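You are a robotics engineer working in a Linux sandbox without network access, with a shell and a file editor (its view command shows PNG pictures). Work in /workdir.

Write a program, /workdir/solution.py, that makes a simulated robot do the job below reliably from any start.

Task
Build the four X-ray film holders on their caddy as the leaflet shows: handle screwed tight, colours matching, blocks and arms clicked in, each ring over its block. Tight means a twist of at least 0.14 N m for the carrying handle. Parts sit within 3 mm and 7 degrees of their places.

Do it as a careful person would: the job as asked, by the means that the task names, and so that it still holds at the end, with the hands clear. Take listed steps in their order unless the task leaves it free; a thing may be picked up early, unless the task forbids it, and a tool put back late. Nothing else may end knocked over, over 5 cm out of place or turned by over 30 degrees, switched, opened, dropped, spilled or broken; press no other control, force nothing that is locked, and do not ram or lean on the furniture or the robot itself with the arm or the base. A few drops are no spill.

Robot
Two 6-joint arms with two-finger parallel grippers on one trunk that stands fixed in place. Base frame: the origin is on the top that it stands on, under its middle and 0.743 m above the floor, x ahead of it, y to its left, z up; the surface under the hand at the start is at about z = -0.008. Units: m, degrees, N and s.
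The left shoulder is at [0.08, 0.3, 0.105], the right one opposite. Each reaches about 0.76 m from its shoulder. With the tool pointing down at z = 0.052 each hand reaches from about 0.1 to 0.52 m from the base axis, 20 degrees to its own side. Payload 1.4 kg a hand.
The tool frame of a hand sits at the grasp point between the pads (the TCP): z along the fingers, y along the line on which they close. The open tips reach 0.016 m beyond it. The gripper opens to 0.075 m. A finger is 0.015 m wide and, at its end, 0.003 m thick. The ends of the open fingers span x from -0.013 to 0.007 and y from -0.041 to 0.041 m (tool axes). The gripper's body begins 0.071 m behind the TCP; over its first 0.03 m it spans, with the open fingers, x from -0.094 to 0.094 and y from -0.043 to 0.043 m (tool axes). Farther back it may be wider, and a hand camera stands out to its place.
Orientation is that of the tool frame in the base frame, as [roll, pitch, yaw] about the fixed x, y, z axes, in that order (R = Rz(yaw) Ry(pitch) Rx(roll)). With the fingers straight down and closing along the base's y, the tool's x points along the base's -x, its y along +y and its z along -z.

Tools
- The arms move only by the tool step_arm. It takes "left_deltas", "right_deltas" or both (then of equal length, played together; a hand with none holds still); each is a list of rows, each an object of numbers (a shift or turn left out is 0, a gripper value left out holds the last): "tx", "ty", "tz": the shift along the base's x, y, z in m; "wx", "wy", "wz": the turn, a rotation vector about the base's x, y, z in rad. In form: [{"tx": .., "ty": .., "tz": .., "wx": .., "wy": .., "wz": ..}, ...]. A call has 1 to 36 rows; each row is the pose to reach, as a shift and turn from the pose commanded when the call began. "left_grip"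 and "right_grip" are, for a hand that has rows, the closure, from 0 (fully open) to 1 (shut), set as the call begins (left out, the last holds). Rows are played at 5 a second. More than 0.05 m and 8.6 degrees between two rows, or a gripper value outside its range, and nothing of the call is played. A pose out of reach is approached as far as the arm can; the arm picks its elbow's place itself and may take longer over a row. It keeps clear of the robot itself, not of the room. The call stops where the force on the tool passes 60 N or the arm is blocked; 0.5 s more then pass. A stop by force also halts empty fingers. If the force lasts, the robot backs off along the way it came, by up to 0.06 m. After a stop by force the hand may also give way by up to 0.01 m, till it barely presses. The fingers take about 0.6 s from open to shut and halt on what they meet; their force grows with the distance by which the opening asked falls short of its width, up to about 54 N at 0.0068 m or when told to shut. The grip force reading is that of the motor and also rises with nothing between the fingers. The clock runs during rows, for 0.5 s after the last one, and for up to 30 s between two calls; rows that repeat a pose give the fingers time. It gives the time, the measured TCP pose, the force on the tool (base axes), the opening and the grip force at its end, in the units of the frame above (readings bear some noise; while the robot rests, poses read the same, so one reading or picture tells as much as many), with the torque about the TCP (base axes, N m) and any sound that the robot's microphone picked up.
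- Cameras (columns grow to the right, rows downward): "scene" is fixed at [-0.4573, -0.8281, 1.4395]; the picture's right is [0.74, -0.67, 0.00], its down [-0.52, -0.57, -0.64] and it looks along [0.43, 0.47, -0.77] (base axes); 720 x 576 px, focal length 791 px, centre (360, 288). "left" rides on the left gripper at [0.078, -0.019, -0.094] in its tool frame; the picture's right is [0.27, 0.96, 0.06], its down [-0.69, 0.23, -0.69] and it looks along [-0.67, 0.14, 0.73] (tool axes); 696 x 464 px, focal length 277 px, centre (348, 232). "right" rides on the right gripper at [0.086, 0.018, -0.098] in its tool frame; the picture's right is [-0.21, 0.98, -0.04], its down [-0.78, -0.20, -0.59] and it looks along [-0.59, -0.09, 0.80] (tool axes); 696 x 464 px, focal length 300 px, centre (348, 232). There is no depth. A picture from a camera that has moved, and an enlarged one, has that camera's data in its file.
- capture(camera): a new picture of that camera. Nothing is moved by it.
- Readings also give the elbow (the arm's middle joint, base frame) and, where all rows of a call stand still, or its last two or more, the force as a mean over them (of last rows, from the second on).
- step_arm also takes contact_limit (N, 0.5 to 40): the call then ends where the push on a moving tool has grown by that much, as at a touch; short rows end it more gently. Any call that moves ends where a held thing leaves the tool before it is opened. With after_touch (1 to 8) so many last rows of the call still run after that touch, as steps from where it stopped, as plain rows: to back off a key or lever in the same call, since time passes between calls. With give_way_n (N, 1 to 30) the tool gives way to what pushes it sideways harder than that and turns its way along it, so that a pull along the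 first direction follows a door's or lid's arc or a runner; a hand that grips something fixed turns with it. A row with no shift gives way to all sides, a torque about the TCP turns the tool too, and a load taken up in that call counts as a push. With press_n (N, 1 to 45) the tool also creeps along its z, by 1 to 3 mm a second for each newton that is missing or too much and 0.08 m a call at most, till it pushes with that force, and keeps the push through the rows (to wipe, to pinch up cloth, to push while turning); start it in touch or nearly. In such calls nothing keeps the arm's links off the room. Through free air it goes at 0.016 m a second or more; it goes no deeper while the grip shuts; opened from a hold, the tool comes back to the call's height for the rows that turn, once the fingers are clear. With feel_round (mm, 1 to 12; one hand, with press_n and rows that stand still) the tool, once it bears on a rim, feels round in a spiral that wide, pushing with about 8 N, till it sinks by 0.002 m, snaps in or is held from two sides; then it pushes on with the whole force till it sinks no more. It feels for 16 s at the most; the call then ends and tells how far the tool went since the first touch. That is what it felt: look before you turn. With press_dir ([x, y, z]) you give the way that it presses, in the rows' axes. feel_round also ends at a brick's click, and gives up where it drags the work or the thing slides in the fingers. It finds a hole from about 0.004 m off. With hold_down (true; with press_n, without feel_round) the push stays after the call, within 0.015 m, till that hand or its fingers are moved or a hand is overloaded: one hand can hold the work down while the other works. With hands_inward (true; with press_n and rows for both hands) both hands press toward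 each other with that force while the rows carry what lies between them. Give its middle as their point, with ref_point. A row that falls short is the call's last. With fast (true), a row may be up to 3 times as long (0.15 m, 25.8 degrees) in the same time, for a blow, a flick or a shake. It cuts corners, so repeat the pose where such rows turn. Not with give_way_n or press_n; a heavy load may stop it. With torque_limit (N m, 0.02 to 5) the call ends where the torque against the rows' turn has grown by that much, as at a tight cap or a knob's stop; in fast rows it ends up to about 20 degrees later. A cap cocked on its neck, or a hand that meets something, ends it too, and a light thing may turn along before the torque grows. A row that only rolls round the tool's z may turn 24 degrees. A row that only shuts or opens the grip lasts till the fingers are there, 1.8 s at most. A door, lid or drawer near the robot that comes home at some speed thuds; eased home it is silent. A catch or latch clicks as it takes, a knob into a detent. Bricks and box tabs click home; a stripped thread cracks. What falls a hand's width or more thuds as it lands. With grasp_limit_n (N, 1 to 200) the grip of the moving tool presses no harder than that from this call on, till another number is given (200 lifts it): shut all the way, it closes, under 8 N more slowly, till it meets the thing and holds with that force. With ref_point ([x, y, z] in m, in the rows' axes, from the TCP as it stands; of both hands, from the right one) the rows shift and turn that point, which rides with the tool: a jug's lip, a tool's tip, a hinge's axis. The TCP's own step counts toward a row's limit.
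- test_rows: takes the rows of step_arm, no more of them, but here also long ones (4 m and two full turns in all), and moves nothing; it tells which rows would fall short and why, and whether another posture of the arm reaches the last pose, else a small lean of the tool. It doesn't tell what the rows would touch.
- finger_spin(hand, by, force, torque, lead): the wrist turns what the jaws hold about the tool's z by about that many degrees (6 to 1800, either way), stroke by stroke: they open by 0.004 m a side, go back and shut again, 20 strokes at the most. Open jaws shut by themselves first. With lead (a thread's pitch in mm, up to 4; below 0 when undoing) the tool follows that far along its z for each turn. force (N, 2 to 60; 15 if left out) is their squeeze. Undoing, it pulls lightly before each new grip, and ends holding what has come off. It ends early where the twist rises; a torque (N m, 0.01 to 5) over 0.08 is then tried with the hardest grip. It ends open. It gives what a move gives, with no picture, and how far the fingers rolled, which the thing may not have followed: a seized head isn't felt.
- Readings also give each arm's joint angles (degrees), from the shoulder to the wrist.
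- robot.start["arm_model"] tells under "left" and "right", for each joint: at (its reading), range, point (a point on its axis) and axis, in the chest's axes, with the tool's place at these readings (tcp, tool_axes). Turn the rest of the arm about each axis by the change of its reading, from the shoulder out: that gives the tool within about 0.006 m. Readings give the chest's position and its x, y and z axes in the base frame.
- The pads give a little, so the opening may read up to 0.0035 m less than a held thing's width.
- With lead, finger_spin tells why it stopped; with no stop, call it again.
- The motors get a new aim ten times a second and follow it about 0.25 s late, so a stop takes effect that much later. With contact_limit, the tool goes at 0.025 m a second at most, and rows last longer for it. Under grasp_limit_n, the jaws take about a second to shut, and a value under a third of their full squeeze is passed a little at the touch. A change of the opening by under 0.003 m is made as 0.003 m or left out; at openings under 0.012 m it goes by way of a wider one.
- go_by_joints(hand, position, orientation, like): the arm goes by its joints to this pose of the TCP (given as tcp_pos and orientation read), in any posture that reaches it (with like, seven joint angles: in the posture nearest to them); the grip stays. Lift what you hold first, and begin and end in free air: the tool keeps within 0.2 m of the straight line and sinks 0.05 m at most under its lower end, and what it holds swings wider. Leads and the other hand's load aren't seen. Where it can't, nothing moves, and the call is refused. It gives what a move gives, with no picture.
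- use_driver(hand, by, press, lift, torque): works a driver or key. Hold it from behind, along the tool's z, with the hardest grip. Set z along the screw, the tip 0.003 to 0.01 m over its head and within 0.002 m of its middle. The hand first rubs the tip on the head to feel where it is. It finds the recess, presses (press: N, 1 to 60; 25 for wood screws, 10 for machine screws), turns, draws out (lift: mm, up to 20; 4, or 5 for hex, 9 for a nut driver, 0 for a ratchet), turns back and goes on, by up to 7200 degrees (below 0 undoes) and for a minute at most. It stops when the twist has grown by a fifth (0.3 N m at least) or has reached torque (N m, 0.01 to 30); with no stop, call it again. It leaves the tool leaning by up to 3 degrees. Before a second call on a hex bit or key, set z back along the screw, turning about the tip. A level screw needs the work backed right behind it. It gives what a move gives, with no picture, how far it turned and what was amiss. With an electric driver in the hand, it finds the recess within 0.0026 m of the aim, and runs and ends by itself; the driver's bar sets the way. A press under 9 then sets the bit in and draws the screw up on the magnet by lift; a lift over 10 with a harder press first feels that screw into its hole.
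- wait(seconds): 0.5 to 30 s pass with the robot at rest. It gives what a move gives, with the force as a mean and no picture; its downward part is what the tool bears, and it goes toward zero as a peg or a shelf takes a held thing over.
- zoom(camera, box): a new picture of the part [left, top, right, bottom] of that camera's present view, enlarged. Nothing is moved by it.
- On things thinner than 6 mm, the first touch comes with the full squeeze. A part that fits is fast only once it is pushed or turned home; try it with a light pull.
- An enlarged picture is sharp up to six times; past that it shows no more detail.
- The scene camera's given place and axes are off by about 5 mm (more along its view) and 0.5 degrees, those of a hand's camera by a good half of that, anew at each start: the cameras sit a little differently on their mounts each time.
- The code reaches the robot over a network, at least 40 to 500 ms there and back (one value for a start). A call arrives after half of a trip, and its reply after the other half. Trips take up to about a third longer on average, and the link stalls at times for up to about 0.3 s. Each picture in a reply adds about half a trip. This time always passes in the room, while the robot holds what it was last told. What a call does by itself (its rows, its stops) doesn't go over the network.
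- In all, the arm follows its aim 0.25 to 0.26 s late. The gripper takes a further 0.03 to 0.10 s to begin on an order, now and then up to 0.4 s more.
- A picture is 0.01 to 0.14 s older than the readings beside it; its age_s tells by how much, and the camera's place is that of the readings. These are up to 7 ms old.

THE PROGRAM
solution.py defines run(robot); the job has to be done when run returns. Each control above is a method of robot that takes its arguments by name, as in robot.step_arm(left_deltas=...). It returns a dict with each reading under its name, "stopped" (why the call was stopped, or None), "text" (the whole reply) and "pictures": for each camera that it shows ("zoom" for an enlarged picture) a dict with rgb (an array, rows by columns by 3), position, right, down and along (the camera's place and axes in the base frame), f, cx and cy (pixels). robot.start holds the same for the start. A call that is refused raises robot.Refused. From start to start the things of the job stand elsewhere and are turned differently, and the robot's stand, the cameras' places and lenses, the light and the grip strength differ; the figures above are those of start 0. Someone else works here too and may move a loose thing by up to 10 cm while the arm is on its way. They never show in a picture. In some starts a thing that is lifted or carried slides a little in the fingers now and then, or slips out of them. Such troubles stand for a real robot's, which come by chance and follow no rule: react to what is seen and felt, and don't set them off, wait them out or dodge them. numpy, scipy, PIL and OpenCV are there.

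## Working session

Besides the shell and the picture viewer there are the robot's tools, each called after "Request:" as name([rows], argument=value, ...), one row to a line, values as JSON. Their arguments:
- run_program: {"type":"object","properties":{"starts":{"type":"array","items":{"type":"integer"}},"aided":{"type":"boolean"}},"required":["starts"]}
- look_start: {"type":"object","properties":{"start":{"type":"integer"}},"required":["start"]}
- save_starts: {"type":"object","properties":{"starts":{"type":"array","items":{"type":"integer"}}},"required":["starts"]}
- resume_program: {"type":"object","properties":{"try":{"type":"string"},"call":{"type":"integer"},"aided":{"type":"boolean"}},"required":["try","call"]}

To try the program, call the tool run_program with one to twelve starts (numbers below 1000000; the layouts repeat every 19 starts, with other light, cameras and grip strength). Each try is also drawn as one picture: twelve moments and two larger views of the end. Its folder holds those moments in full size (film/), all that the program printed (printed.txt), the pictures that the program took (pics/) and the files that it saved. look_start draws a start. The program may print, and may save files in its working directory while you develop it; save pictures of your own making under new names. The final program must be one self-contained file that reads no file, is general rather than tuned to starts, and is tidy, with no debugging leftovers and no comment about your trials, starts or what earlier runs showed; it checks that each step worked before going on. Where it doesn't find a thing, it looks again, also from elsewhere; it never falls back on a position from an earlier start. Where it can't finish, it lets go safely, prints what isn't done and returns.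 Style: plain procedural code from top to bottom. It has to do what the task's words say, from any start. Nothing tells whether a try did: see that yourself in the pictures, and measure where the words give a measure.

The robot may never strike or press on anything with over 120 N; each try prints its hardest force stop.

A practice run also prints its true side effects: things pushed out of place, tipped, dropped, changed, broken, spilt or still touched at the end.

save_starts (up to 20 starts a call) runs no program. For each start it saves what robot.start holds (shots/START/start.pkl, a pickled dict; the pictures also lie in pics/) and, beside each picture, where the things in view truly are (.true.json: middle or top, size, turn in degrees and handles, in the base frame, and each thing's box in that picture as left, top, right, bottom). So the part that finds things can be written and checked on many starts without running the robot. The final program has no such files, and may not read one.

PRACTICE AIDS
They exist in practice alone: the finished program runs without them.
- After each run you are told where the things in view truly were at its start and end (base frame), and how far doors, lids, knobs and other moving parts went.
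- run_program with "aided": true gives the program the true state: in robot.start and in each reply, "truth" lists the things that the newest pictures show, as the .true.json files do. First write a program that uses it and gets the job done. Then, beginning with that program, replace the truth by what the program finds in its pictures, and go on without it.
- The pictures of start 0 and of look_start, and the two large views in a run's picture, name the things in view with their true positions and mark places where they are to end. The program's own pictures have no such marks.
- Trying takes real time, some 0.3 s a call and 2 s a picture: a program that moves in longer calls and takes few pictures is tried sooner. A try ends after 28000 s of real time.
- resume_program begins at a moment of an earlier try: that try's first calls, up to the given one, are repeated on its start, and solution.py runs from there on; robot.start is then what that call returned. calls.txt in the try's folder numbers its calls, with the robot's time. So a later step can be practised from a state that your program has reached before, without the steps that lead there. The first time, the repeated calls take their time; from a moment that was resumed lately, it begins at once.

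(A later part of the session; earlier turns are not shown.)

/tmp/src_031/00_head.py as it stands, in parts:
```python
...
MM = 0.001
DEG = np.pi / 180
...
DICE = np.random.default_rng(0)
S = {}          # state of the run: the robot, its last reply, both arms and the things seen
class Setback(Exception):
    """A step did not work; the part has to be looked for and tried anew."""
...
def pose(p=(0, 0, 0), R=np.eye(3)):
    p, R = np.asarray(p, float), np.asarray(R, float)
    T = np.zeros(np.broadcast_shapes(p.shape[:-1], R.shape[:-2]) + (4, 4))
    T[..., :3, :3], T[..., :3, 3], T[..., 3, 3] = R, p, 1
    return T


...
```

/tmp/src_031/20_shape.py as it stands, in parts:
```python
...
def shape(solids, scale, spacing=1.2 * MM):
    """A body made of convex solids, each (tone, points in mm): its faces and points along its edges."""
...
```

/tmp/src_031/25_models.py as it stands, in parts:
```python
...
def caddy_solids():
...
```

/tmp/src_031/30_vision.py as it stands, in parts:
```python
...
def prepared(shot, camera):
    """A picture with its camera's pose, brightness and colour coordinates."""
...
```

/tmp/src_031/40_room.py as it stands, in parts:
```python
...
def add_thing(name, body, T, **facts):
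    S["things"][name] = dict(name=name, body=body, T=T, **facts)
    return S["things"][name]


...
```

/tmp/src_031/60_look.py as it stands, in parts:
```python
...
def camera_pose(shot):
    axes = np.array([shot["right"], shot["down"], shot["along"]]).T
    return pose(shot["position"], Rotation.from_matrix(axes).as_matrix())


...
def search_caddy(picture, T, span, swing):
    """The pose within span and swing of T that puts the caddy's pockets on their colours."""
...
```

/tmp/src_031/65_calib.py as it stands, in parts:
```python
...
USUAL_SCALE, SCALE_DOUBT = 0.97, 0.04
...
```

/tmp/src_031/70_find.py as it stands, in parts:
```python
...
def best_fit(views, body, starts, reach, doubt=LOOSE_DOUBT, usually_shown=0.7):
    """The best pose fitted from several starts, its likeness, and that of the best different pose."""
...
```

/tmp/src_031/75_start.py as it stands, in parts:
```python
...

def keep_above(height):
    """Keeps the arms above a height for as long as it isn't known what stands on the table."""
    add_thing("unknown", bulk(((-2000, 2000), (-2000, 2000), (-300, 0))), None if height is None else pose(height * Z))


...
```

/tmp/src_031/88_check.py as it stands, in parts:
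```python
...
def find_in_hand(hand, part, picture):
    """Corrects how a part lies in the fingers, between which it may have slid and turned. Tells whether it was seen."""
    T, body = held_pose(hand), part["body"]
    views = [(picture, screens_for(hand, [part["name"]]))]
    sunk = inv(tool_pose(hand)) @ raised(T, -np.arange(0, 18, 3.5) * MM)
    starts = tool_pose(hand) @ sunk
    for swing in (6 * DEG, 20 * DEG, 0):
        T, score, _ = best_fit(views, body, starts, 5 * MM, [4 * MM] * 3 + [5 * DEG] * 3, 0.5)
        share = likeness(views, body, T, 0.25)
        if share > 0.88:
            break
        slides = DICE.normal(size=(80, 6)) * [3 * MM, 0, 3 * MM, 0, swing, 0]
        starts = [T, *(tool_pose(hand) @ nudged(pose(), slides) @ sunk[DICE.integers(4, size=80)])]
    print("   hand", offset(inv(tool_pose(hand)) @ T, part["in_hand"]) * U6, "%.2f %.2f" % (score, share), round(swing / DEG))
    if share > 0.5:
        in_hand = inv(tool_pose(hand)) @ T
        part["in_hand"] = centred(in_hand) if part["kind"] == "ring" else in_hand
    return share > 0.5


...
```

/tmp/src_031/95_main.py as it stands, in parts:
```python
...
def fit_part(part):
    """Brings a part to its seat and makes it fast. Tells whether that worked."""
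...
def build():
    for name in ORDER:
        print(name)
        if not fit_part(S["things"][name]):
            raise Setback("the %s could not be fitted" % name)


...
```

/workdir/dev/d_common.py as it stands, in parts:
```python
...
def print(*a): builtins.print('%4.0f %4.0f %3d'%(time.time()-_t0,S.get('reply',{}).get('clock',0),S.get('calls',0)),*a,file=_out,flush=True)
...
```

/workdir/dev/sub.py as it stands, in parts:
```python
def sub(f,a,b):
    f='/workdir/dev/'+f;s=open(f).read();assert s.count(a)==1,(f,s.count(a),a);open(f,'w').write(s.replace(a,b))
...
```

```bash
cd /workdir && python3 - <<'EOF'
import json,glob,os
for d in sorted(glob.glob('shots/*'),key=lambda s:int(s.split('/')[1]))[:40]:
    seen={}
    for f in glob.glob(d+'/pics/*.true.json'):
        j=json.load(open(f))
        th=j['things'] if isinstance(j,dict) and 'things' in j else j
        for t in (th if isinstance(th,list) else [dict(v,name=k) for k,v in th.items()]):
            seen[t.get('name')]=t
    if d.endswith('/0'): print(seen['holder caddy'])
    print(d,[[x for kk,x in v.items() if 'mid' in kk or 'turn' in kk] for k,v in seen.items() if k and ('caddy' in k or 'handle' in k)])
EOF
cat dev/d_common.py dev/d_tail.py | cut -c1-260
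```

```text
{'name': 'holder caddy', 'centre': [0.341, 0.046, 0.013], 'size': [0.203, 0.174, 0.025], 'yaw': -89.0, 'tilt': 0, 'foot_top_z': [0.0, 0.025], 'box': [0, 0, 159, 96]}
shots/0 [[], []]
shots/1 [[], []]
shots/2 [[], []]
shots/3 [[], []]
shots/4 [[], []]
shots/6 [[], []]
shots/7 [[], []]
shots/8 [[], []]
shots/9 [[], []]
shots/10 [[], []]
shots/11 [[], []]
shots/12 [[], []]
shots/13 [[], []]
shots/14 [[], []]
shots/15 [[], []]
shots/16 [[], []]
shots/17 [[], []]
shots/18 [[], []]
# ---- dev only
import pickle,time,builtins,sys,os,traceback
_out=open('log.txt','w');_t0=time.time();U6=np.repeat([1000,57.3],3);np.set_printoptions(precision=2,suppress=True,linewidth=220)
def print(*a): builtins.print('%4.0f %4.0f %3d'%(time.time()-_t0,S.get('reply',{}).get('clock',0),S.get('calls',0)),*a,file=_out,flush=True)
_prep=prepared
def prepared(shot,cam):
    p=_prep(shot,cam);p['rgb']=shot['rgb'];p['n']=S.get('calls',0);return p
def overlay(pic,items,screens,tag):
    im=pic['rgb'][:,:,::-1].copy()
    for k,(body,T) in enumerate(items):
        i,o,c=outline(pic,body,T,screens+[(b,t,0.0) for j,(b,t) in enumerate(items) if j!=k],700)
        for u in project(pic,place(T,body['at'][i]))[0]: cv2.circle(im,(int(u[0]*8),int(u[1]*8)),7,(255,0,255),-1,cv2.LINE_AA,3)
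    t='%d %s'%(pic['n'],tag);cv2.putText(im,t,(4,18),0,0.6,(0,0,0),3,cv2.LINE_AA);cv2.putText(im,t,(4,18),0,0.6,(0,255,255),1,cv2.LINE_AA)
    os.makedirs('ov',exist_ok=True);cv2.imwrite('ov/%04d.jpg'%pic['n'],im)
class Counted:
    def __init__(s,r): s.r=r;s.start=r.start;s.Refused=r.Refused
    def __getattr__(s,n):
        def f(**k):
            S['calls']=S.get('calls',0)+1;r=getattr(s.r,n)(**k)
            if n=='step_arm':
                h='left' if 'left_deltas' in k else 'right';row=k[h+'_deltas'][-1]
                cmd=inverse(h,S[h]['base']@inv(S[h]['nominal base'])@nudged(pose_as_read(h,S[h]['command']),list(row.values())))
                _rec.append((S['calls'],h,cmd,read_joints(h,r),np.r_[r[h+'_wrist_force'],r[h+'_torque']],r[h+'_opening'],k.get(h+'_grip'),r[h+'_grasp_force']));pickle.dump(_rec,open('rec.pkl','wb'))
                extra={a:b for a,b in r.items() if not a.startswith(('left','right','chest','clock','text','pictures','truth','stops so')) and b}
                for a,b in extra.items(): print('   !!',str({a:b})[:110])
                if 'out of reach' in r['text']: print('   !!',r['text'].split('the arm can:')[1][:110])
                open('texts.txt','a').write('== %d\n%s\n'%(S['calls'],r['text']))
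            if n=='go_by_joints': print('   sync',k['hand'])
            if n in('capture','zoom'):
                if r.get('heard'): print('   !! heard in picture call',r['heard'])
                h=k['camera'];S.setdefault('cams',{})[S['calls']]=(h,S[h]['q'],lens(h)['camera'],S[h]['opening']);_cams[S['calls']]=S['cams'][S['calls']]+(S[h]['held'] and (S[h]['held']['name'],S[h]['held']['in_hand']),{n:t['T'] for n,t in S['things'].items()}
            return r
        return f
def checkpoint(tag):
    pickle.dump({k:v for k,v in S.items() if k!='robot'},open('S_%04d_%s.pkl'%(S['calls'],tag.replace(' ','_')),'wb'))
_bf=best_fit
def best_fit(views,body,starts,*a,**k):
    r=_bf(views,body,starts,*a,**k);n=[t['name'] for t in S['things'].values() if t['body'] is body]
    if len(a)<3: print('  fit',n,'%.2f %.2f'%r[1:],r[0][:3,3]*1000,'up',r[0][2,:3]);overlay(views[0][0],[(body,r[0])],views[0][1],'%s %.2f %.2f'%(n,r[1],r[2]))
    return r
_cal=calibrate
def calibrate(*a):
    r=_cal(*a);print('  cal',len(a[0]),r[0][:3,3]*1000,'%.4f %.1f'%r[1:]);return r
def compare(st):
    import json
    tr={t['name']:t for c in ('scene','left','right') for t in json.load(open(f'/workdir/shots/{st}/pics/000_{c}.true.json'))['things']}
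    c=tr['holder caddy'];s=tr['film holder work board']['size'][0]/.8;G=pose(c['centre'][:2]+[c['foot_top_z'][0]+.015*s])@turn(Z,(c['yaw']+90)*DEG)@inv(S['things']['caddy']['T'])
    print('scale',s,S['scale'])
    for n,t in tr.items():
        k=n.replace('aiming ','').replace('bite ','').replace('carrying ','');p=S['things'].get(k)
        if p and 'kind' in p: print(k,None if p['T'] is None else ((place(G@p['T'],p['body']['middle'])-t['centre'])*1000,round(np.arccos(p['T'][2,2])/DEG),t['tilt']))
_rec=[];_cams={}
def resume(robot,f):
    import glob
    S.update(pickle.load(open(glob.glob('/workdir/runs/'+f)[0],'rb')));S['robot']=Counted(robot);S.setdefault('clicked',False)
    keep={n:dict(t) for n,t in S['things'].items()};make_parts()
    for n,t in S['things'].items():
        for k in ('mounted','in_hand','width','last','fast'):
            if k in keep[n]: t[k]=keep[n][k]
    for h in HANDS:
        if S[h]['held']: S[h]['held']=S['things'][S[h]['held']['name']]
def gdesc(p,G,w,stop):
    to=seat_of(p) if stop is None else stop['release'];L=lambda T:-np.arcsin((T@G)[2,0])/DEG
    return 'w%.0f lean %+.0f>%+.0f %s [%.1f %.1f|%.1f %.1f]'%(w/S['scale']*1000,L(p['T']),L(to),'SEAT' if stop is None else stop['stand'] or 'tbl(%d,%d,t%d)'%(*to[:2,3]*100,norm(offset(to,stop['rest'])[3:])/DEG+.5),*S['dev'][:4])
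_run=globals().get('main') or run
def run(robot):
    try: _run(robot)
    except Exception: print(traceback.format_exc(limit=-3));builtins.print('CRASH')
```

View /workdir/runs/032_start55/film/04_240s.png

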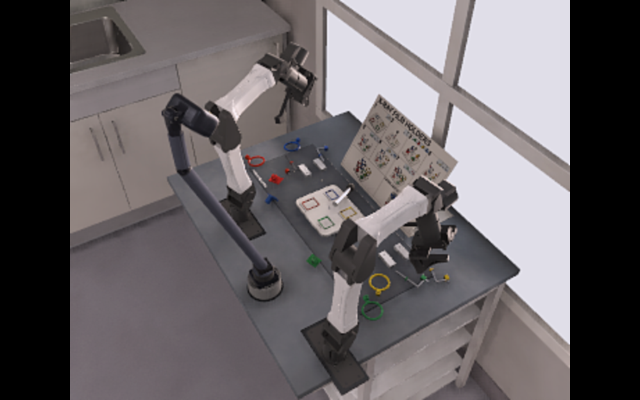

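```bash
cd /workdir && python3 - <<'EOF'
import json,glob,os
for d in sorted(glob.glob('shots/*'),key=lambda s:int(s.split('/')[1]))[:40]:
    seen={t['name']:t for f in glob.glob(d+'/pics/*.true.json') for t in json.load(open(f))['things']}
    print(d,[(seen[k]['centre'],seen[k]['yaw']) for k in ('holder caddy','carrying handle')])
EOF
cd dev; grep -n "0.33, 0.05" src/*.py; diff -rq src /tmp/src_031
```

```text
shots/0 [([0.341, 0.046, 0.013], -89.0), ([0.375, 0.196, 0.064], 35.0)]
shots/1 [([0.351, -0.016, 0.011], -97.0), ([0.402, 0.107, 0.06], -148.0)]
shots/2 [([0.356, 0.134, 0.018], -91.0), ([0.4, 0.267, 0.071], -7.0)]
shots/3 [([0.362, -0.018, 0.013], -95.0), ([0.448, 0.112, 0.064], -46.0)]
shots/4 [([0.323, 0.084, 0.014], -89.0), ([0.379, 0.218, 0.065], -30.0)]
shots/6 [([0.344, 0.071, 0.011], -86.0), ([0.375, 0.205, 0.062], 155.0)]
shots/7 [([0.347, 0.006, 0.012], -92.0), ([0.387, 0.147, 0.063], -118.0)]
shots/8 [([0.36, 0.135, 0.017], -87.0), ([0.409, 0.285, 0.068], -126.0)]
shots/9 [([0.331, 0.001, 0.012], -93.0), ([0.391, 0.136, 0.065], -102.0)]
shots/10 [([0.356, 0.104, 0.011], -96.0), ([0.418, 0.231, 0.062], -75.0)]
shots/11 [([0.364, 0.01, 0.013], -92.0), ([0.432, 0.134, 0.062], -52.0)]
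shots/12 [([0.326, -0.018, 0.013], -93.0), ([0.369, 0.134, 0.062], -81.0)]
shots/13 [([0.358, -0.016, 0.012], -96.0), ([0.444, 0.108, 0.063], -160.0)]
shots/14 [([0.298, 0.06, 0.015], -92.0), ([0.354, 0.217, 0.066], 68.0)]
shots/15 [([0.357, 0.139, 0.016], -90.0), ([0.394, 0.292, 0.068], 86.0)]
shots/16 [([0.307, -0.039, 0.011], -97.0), ([0.396, 0.086, 0.062], 59.0)]
shots/17 [([0.329, 0.164, 0.016], -90.0), ([0.381, 0.288, 0.065], 168.0)]
shots/18 [([0.364, -0.01, 0.011], -93.0), ([0.444, 0.129, 0.061], -50.0)]
src/75_start.py:52:            guess = caddy["T"] if sure else pose([0.33, 0.05, 0.015] + attempt * 0.01 * DICE.normal(size=3) * [1, 2, 0])
```

```bash
cd /workdir/dev && cat src/30_vision.py | head -60; cat > /tmp/ts.py <<'EOF'
import pickle,json,glob,time
exec(''.join(open(f).read() for f in sorted(glob.glob('/workdir/dev/src/*.py'))))
S.update(things={},scale=USUAL_SCALE)
add_thing("caddy", shape(caddy_solids(), S["scale"]), None, lost=False)
for d in sorted(glob.glob('/workdir/shots/*'),key=lambda s:int(s.split('/')[-1])):
    st=pickle.load(open(d+'/start.pkl','rb'));shot=st['pictures']['scene']
    seen={t['name']:t for f in glob.glob(d+'/pics/*.true.json') for t in json.load(open(f))['things']}
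    t0=time.time();T=search_caddy(prepared(shot,camera_pose(shot)),pose([0.31,0,0.015]),0.25,30*DEG)
    print(d[-8:],((T[:3,3]-seen['holder caddy']['centre'])*1000).round(),round(np.arctan2(T[1,0],T[0,0])/DEG-90-seen['holder caddy']['yaw']),'%.1f'%(time.time()-t0))
EOF
python3 /tmp/ts.py
```

```text
# ---------------------------------------------------------------- pictures

HUES = {"red": 0, "yellow": 48, "green": 130, "blue": 218}


def prepared(shot, camera):
    """A picture with its camera's pose, brightness and colour coordinates."""
    rgb = cv2.GaussianBlur(shot["rgb"].astype(np.float32), (0, 0), 0.9)
    few = rgb[::6, ::6].reshape(-1, 3)
    plain = few[np.ptp(few, axis=1) < 0.35 * few.max(1)]
    if len(plain) > 100:
        rgb *= (plain.mean() / plain.mean(0)) ** 0.7
    r, g, b = cv2.split(rgb)
    layers = cv2.merge([r - (g + b) / 2, (g - b) * 0.866, np.maximum(np.maximum(r, g), b), (r + g + b) / 3])
    return dict(layers=layers, camera=camera, f=shot["f"], centre=np.array([shot["cx"], shot["cy"]]) - 0.5,
                size=np.array(rgb.shape[1::-1]))


def colour_of(layers, hue):
    """Chroma along a hue, and the saturation of that hue alone."""
    c, s = np.cos(hue * DEG), np.sin(hue * DEG)
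    chroma = layers[..., 0] * c + layers[..., 1] * s
    astray = np.abs(layers[..., 1] * c - layers[..., 0] * s)
    pure = chroma - 2.5 * np.maximum(astray - 0.3 * chroma, 0)
    return chroma, np.maximum(pure, 0) / (layers[..., 2] + 8)


def project(picture, points):
    """Pixels and depths of points."""
    local = place(inv(picture["camera"]), points)
    depth = np.maximum(local[..., 2], 1e-4)
    return local[..., :2] / depth[..., None] * picture["f"] + picture["centre"], depth


def in_frame(picture, pixels, border=0):
    return ((pixels >= border) & (pixels <= picture["size"] - 1 - border)).all(-1)


def sight_line(picture, pixels):
    flat = (np.asarray(pixels, float) - picture["centre"]) / picture["f"]
    return unit(np.concatenate([flat, np.ones_like(flat[..., :1])], -1)) @ picture["camera"][:3, :3].T


def sample(image, pixels):
    pixels = pixels.astype(np.float32)
    return cv2.remap(image, pixels[..., 0], pixels[..., 1], cv2.INTER_LINEAR, borderMode=cv2.BORDER_REPLICATE)


def hidden(eye, points, screens, tones=None):
    """Which points lie behind one of the screens (body, pose, swell), or before one of their own tone."""
    covered = np.zeros(len(points), bool)
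    rays = points - eye
    reach = norm(rays)
    for body, T, swell in screens:
        aside = norm(np.cross(rays, place(T, body["middle"]) - eye)) / reach
        near = np.flatnonzero(~covered & (aside < body["radius"] + 2 * swell))
        if len(near):
            back = inv(T)
            entry = ray_entry(body, place(back, eye), place(back, points[near]), swell)
            blocked = entry < (1 - (1.5 * MM + swell) / reach[near])[:, None]
/shots/0 [-2. 22. -0.] 0 0.2
/shots/1 [  7. -10.  -2.] 1 0.1
/shots/2 [-129.  -46.   13.] -3 0.1
/shots/3 [-135.  138.   -3.] 49 0.1
/shots/4 [  23. -314.   38.] -38 0.2
/shots/6 [ 3.  8. -6.] -1 0.1
/shots/7 [ -39. -205.   16.] -43 0.1
/shots/8 [ 1. -1. -3.] 1 0.1
/shots/9 [-7.  1.  6.] -2 0.1
shots/10 [-10.   5.  -4.] 0 0.1
shots/11 [-8. -6.  7.] 1 0.1
shots/12 [ -60. -148.    3.] -39 0.1
shots/13 [-120. -238.   51.] -6 0.2
shots/14 [  7. -27.  -9.] 1 0.2
shots/15 [ 18.  20. -18.] -1 0.2
shots/16 [ -5. -11.  -0.] -2 0.2
shots/17 [ -98. -347.    6.] 43 0.2
shots/18 [ 97. 195.  -1.] 29 0.1
```

```bash
cd /workdir/dev && python3 - <<'EOF'
from sub import *
sub('75_start.py','''def keep_above(height):''','''AHEAD = np.array([0.32, 0, 0.015])       # the middle of what both arms reach


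def keep_above(height):''')
sub('75_start.py','pose([0.33, 0.05, 0.015] + attempt * 0.01 * DICE.normal(size=3) * [1, 2, 0])','pose(AHEAD + (0, 0.1, -0.1, 0.2, -0.2)[attempt % 5] * Y)')
sub('88_check.py','T, score, _ = best_fit(views, body, starts, 5 * MM, [4 * MM] * 3 + [5 * DEG] * 3, 0.5)','T = best_fit(views, body, starts, 5 * MM, [4 * MM] * 3 + [5 * DEG] * 3, 0.5)[0]')
sub('88_check.py','"%.2f %.2f" % (score, share), round','"%.2f" % share, round')
sub('95_main.py','''        print(name)
        if not fit_part(S["things"][name]):
            raise Setback("the %s could not be fitted" % name)
''','''        part = S["things"][name]
        print("  begin", name)
        if not fit_part(part):
            raise Setback("the %s could not be fitted" % name)
        print("The", name, {"handle": "is screwed tight.", "ring": "rests on its collar."}.get(part["kind"], "has clicked in."))
''')
EOF
cat sub.py; cat sb lg; sed -i 's/ (handle|\[a-z\]+ (block|arm|ring))\$/ +begin .*$/' chk; cat chk; ./fin
```

```text
def sub(f,a,b):
    f='/workdir/dev/'+f;s=open(f).read();assert s.count(a)==1,(f,s.count(a),a);open(f,'w').write(s.replace(a,b))
def cut(f,a,b,new):
    f='/workdir/dev/'+f;s=open(f).read();i=s.index(a);j=s.index(b,i) if b else len(s);open(f,'w').write(s[:i]+new+s[j:])
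#!/bin/sh
# setbacks of runs
for d in /workdir/runs/$1*; do echo "# $(basename $d) $(tail -n1 $d/log.txt | cut -c1-14)"; grep -E 'SETBACK|!!|tight|loose|missing \[.+\]|Error|Not done|^ *[0-9]+ +[0-9]+ +[0-9]+ (the|no|there) ' $d/log.txt | grep -v -E "torque grew|\{'heard': 'snap'|\{'stops so" | sed -E 's/^ *[0-9]+ +[0-9]+ +//; s/SETBACK /S:/; s/the //g' | tr -s ' ' | cut -c1-90 | awk '{c=$1;$1="";if($0==p){printf ",%s",c}else{printf "\n%s @%s",$0,c};p=$0}END{print ""}' | tail -n +2; done
#!/bin/sh
# lg RUN [from to] : compact log ; with range: full detail
f=/workdir/runs/$1/log.txt
if [ -n "$2" ]; then grep -v "{'stops so" $f | cut -c6-200 | tr -s ' ' | awk -v a=$2 -v b=$3 '$2>=a && $2<=b' | sed -E 's/^ *[0-9]+ //' ; else cut -c6-170 $f | grep -v -E ' (line|work|hand|down|seen|fit|cal|push|shut|miss|low|stand|put|stroke|twist|in) [\[0-9]' | grep -v -E "heard': 'snap|stops so" | tr -s ' '; fi
#!/bin/sh
# short outcome of runs: snaps, mounted, clock
for d in /workdir/runs/$1*; do echo "$(basename $d) snaps $(grep -c "heard.*snap" $d/log.txt) plans $(grep -c ' plan ' $d/log.txt) setbacks $(grep -c SETBACK $d/log.txt) last: $(grep -E '^ *[0-9]+ +[0-9]+ +[0-9]+ +begin .*$' $d/log.txt | tail -n1 | tr -s ' ')"; done
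unused globals set()
unused in find_in_hand {'score'}
2270 lines, longest 133Traceback (most recent call last):
  File "<stdin>", line 2, in <module>
  File "/workdir/dev/sub.py", line 2, in sub
    f='/workdir/dev/'+f;s=open(f).read();assert s.count(a)==1,(f,s.count(a),a);open(f,'w').write(s.replace(a,b))
                          ~~~~^^^
FileNotFoundError: [Errno 2] No such file or directory: '/workdir/dev/75_start.py'
```

```bash
cd /workdir/dev && diff -rq src /tmp/src_031; python3 - <<'EOF'
from sub import *
sub('src/75_start.py','''def keep_above(height):''','''AHEAD = np.array([0.32, 0, 0.015])       # the middle of what both arms reach


def keep_above(height):''')
sub('src/75_start.py','pose([0.33, 0.05, 0.015] + attempt * 0.01 * DICE.normal(size=3) * [1, 2, 0])','pose(AHEAD + (0, 0.1, -0.1, 0.2, -0.2)[attempt % 5] * Y)')
sub('src/88_check.py','T, score, _ = best_fit(views, body, starts, 5 * MM, [4 * MM] * 3 + [5 * DEG] * 3, 0.5)','T = best_fit(views, body, starts, 5 * MM, [4 * MM] * 3 + [5 * DEG] * 3, 0.5)[0]')
sub('src/88_check.py','"%.2f %.2f" % (score, share), round','"%.2f" % share, round')
sub('src/95_main.py','''        print(name)
        if not fit_part(S["things"][name]):
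            raise Setback("the %s could not be fitted" % name)
''','''        part = S["things"][name]
        print("  begin", name)
        if not fit_part(part):
            raise Setback("the %s could not be fitted" % name)
        print("The", name, {"handle": "is screwed tight.", "ring": "rests on its collar."}.get(part["kind"], "has clicked in."))
''')
EOF
./fin
```

```text
unused globals set()
2274 lines, longest 133
```

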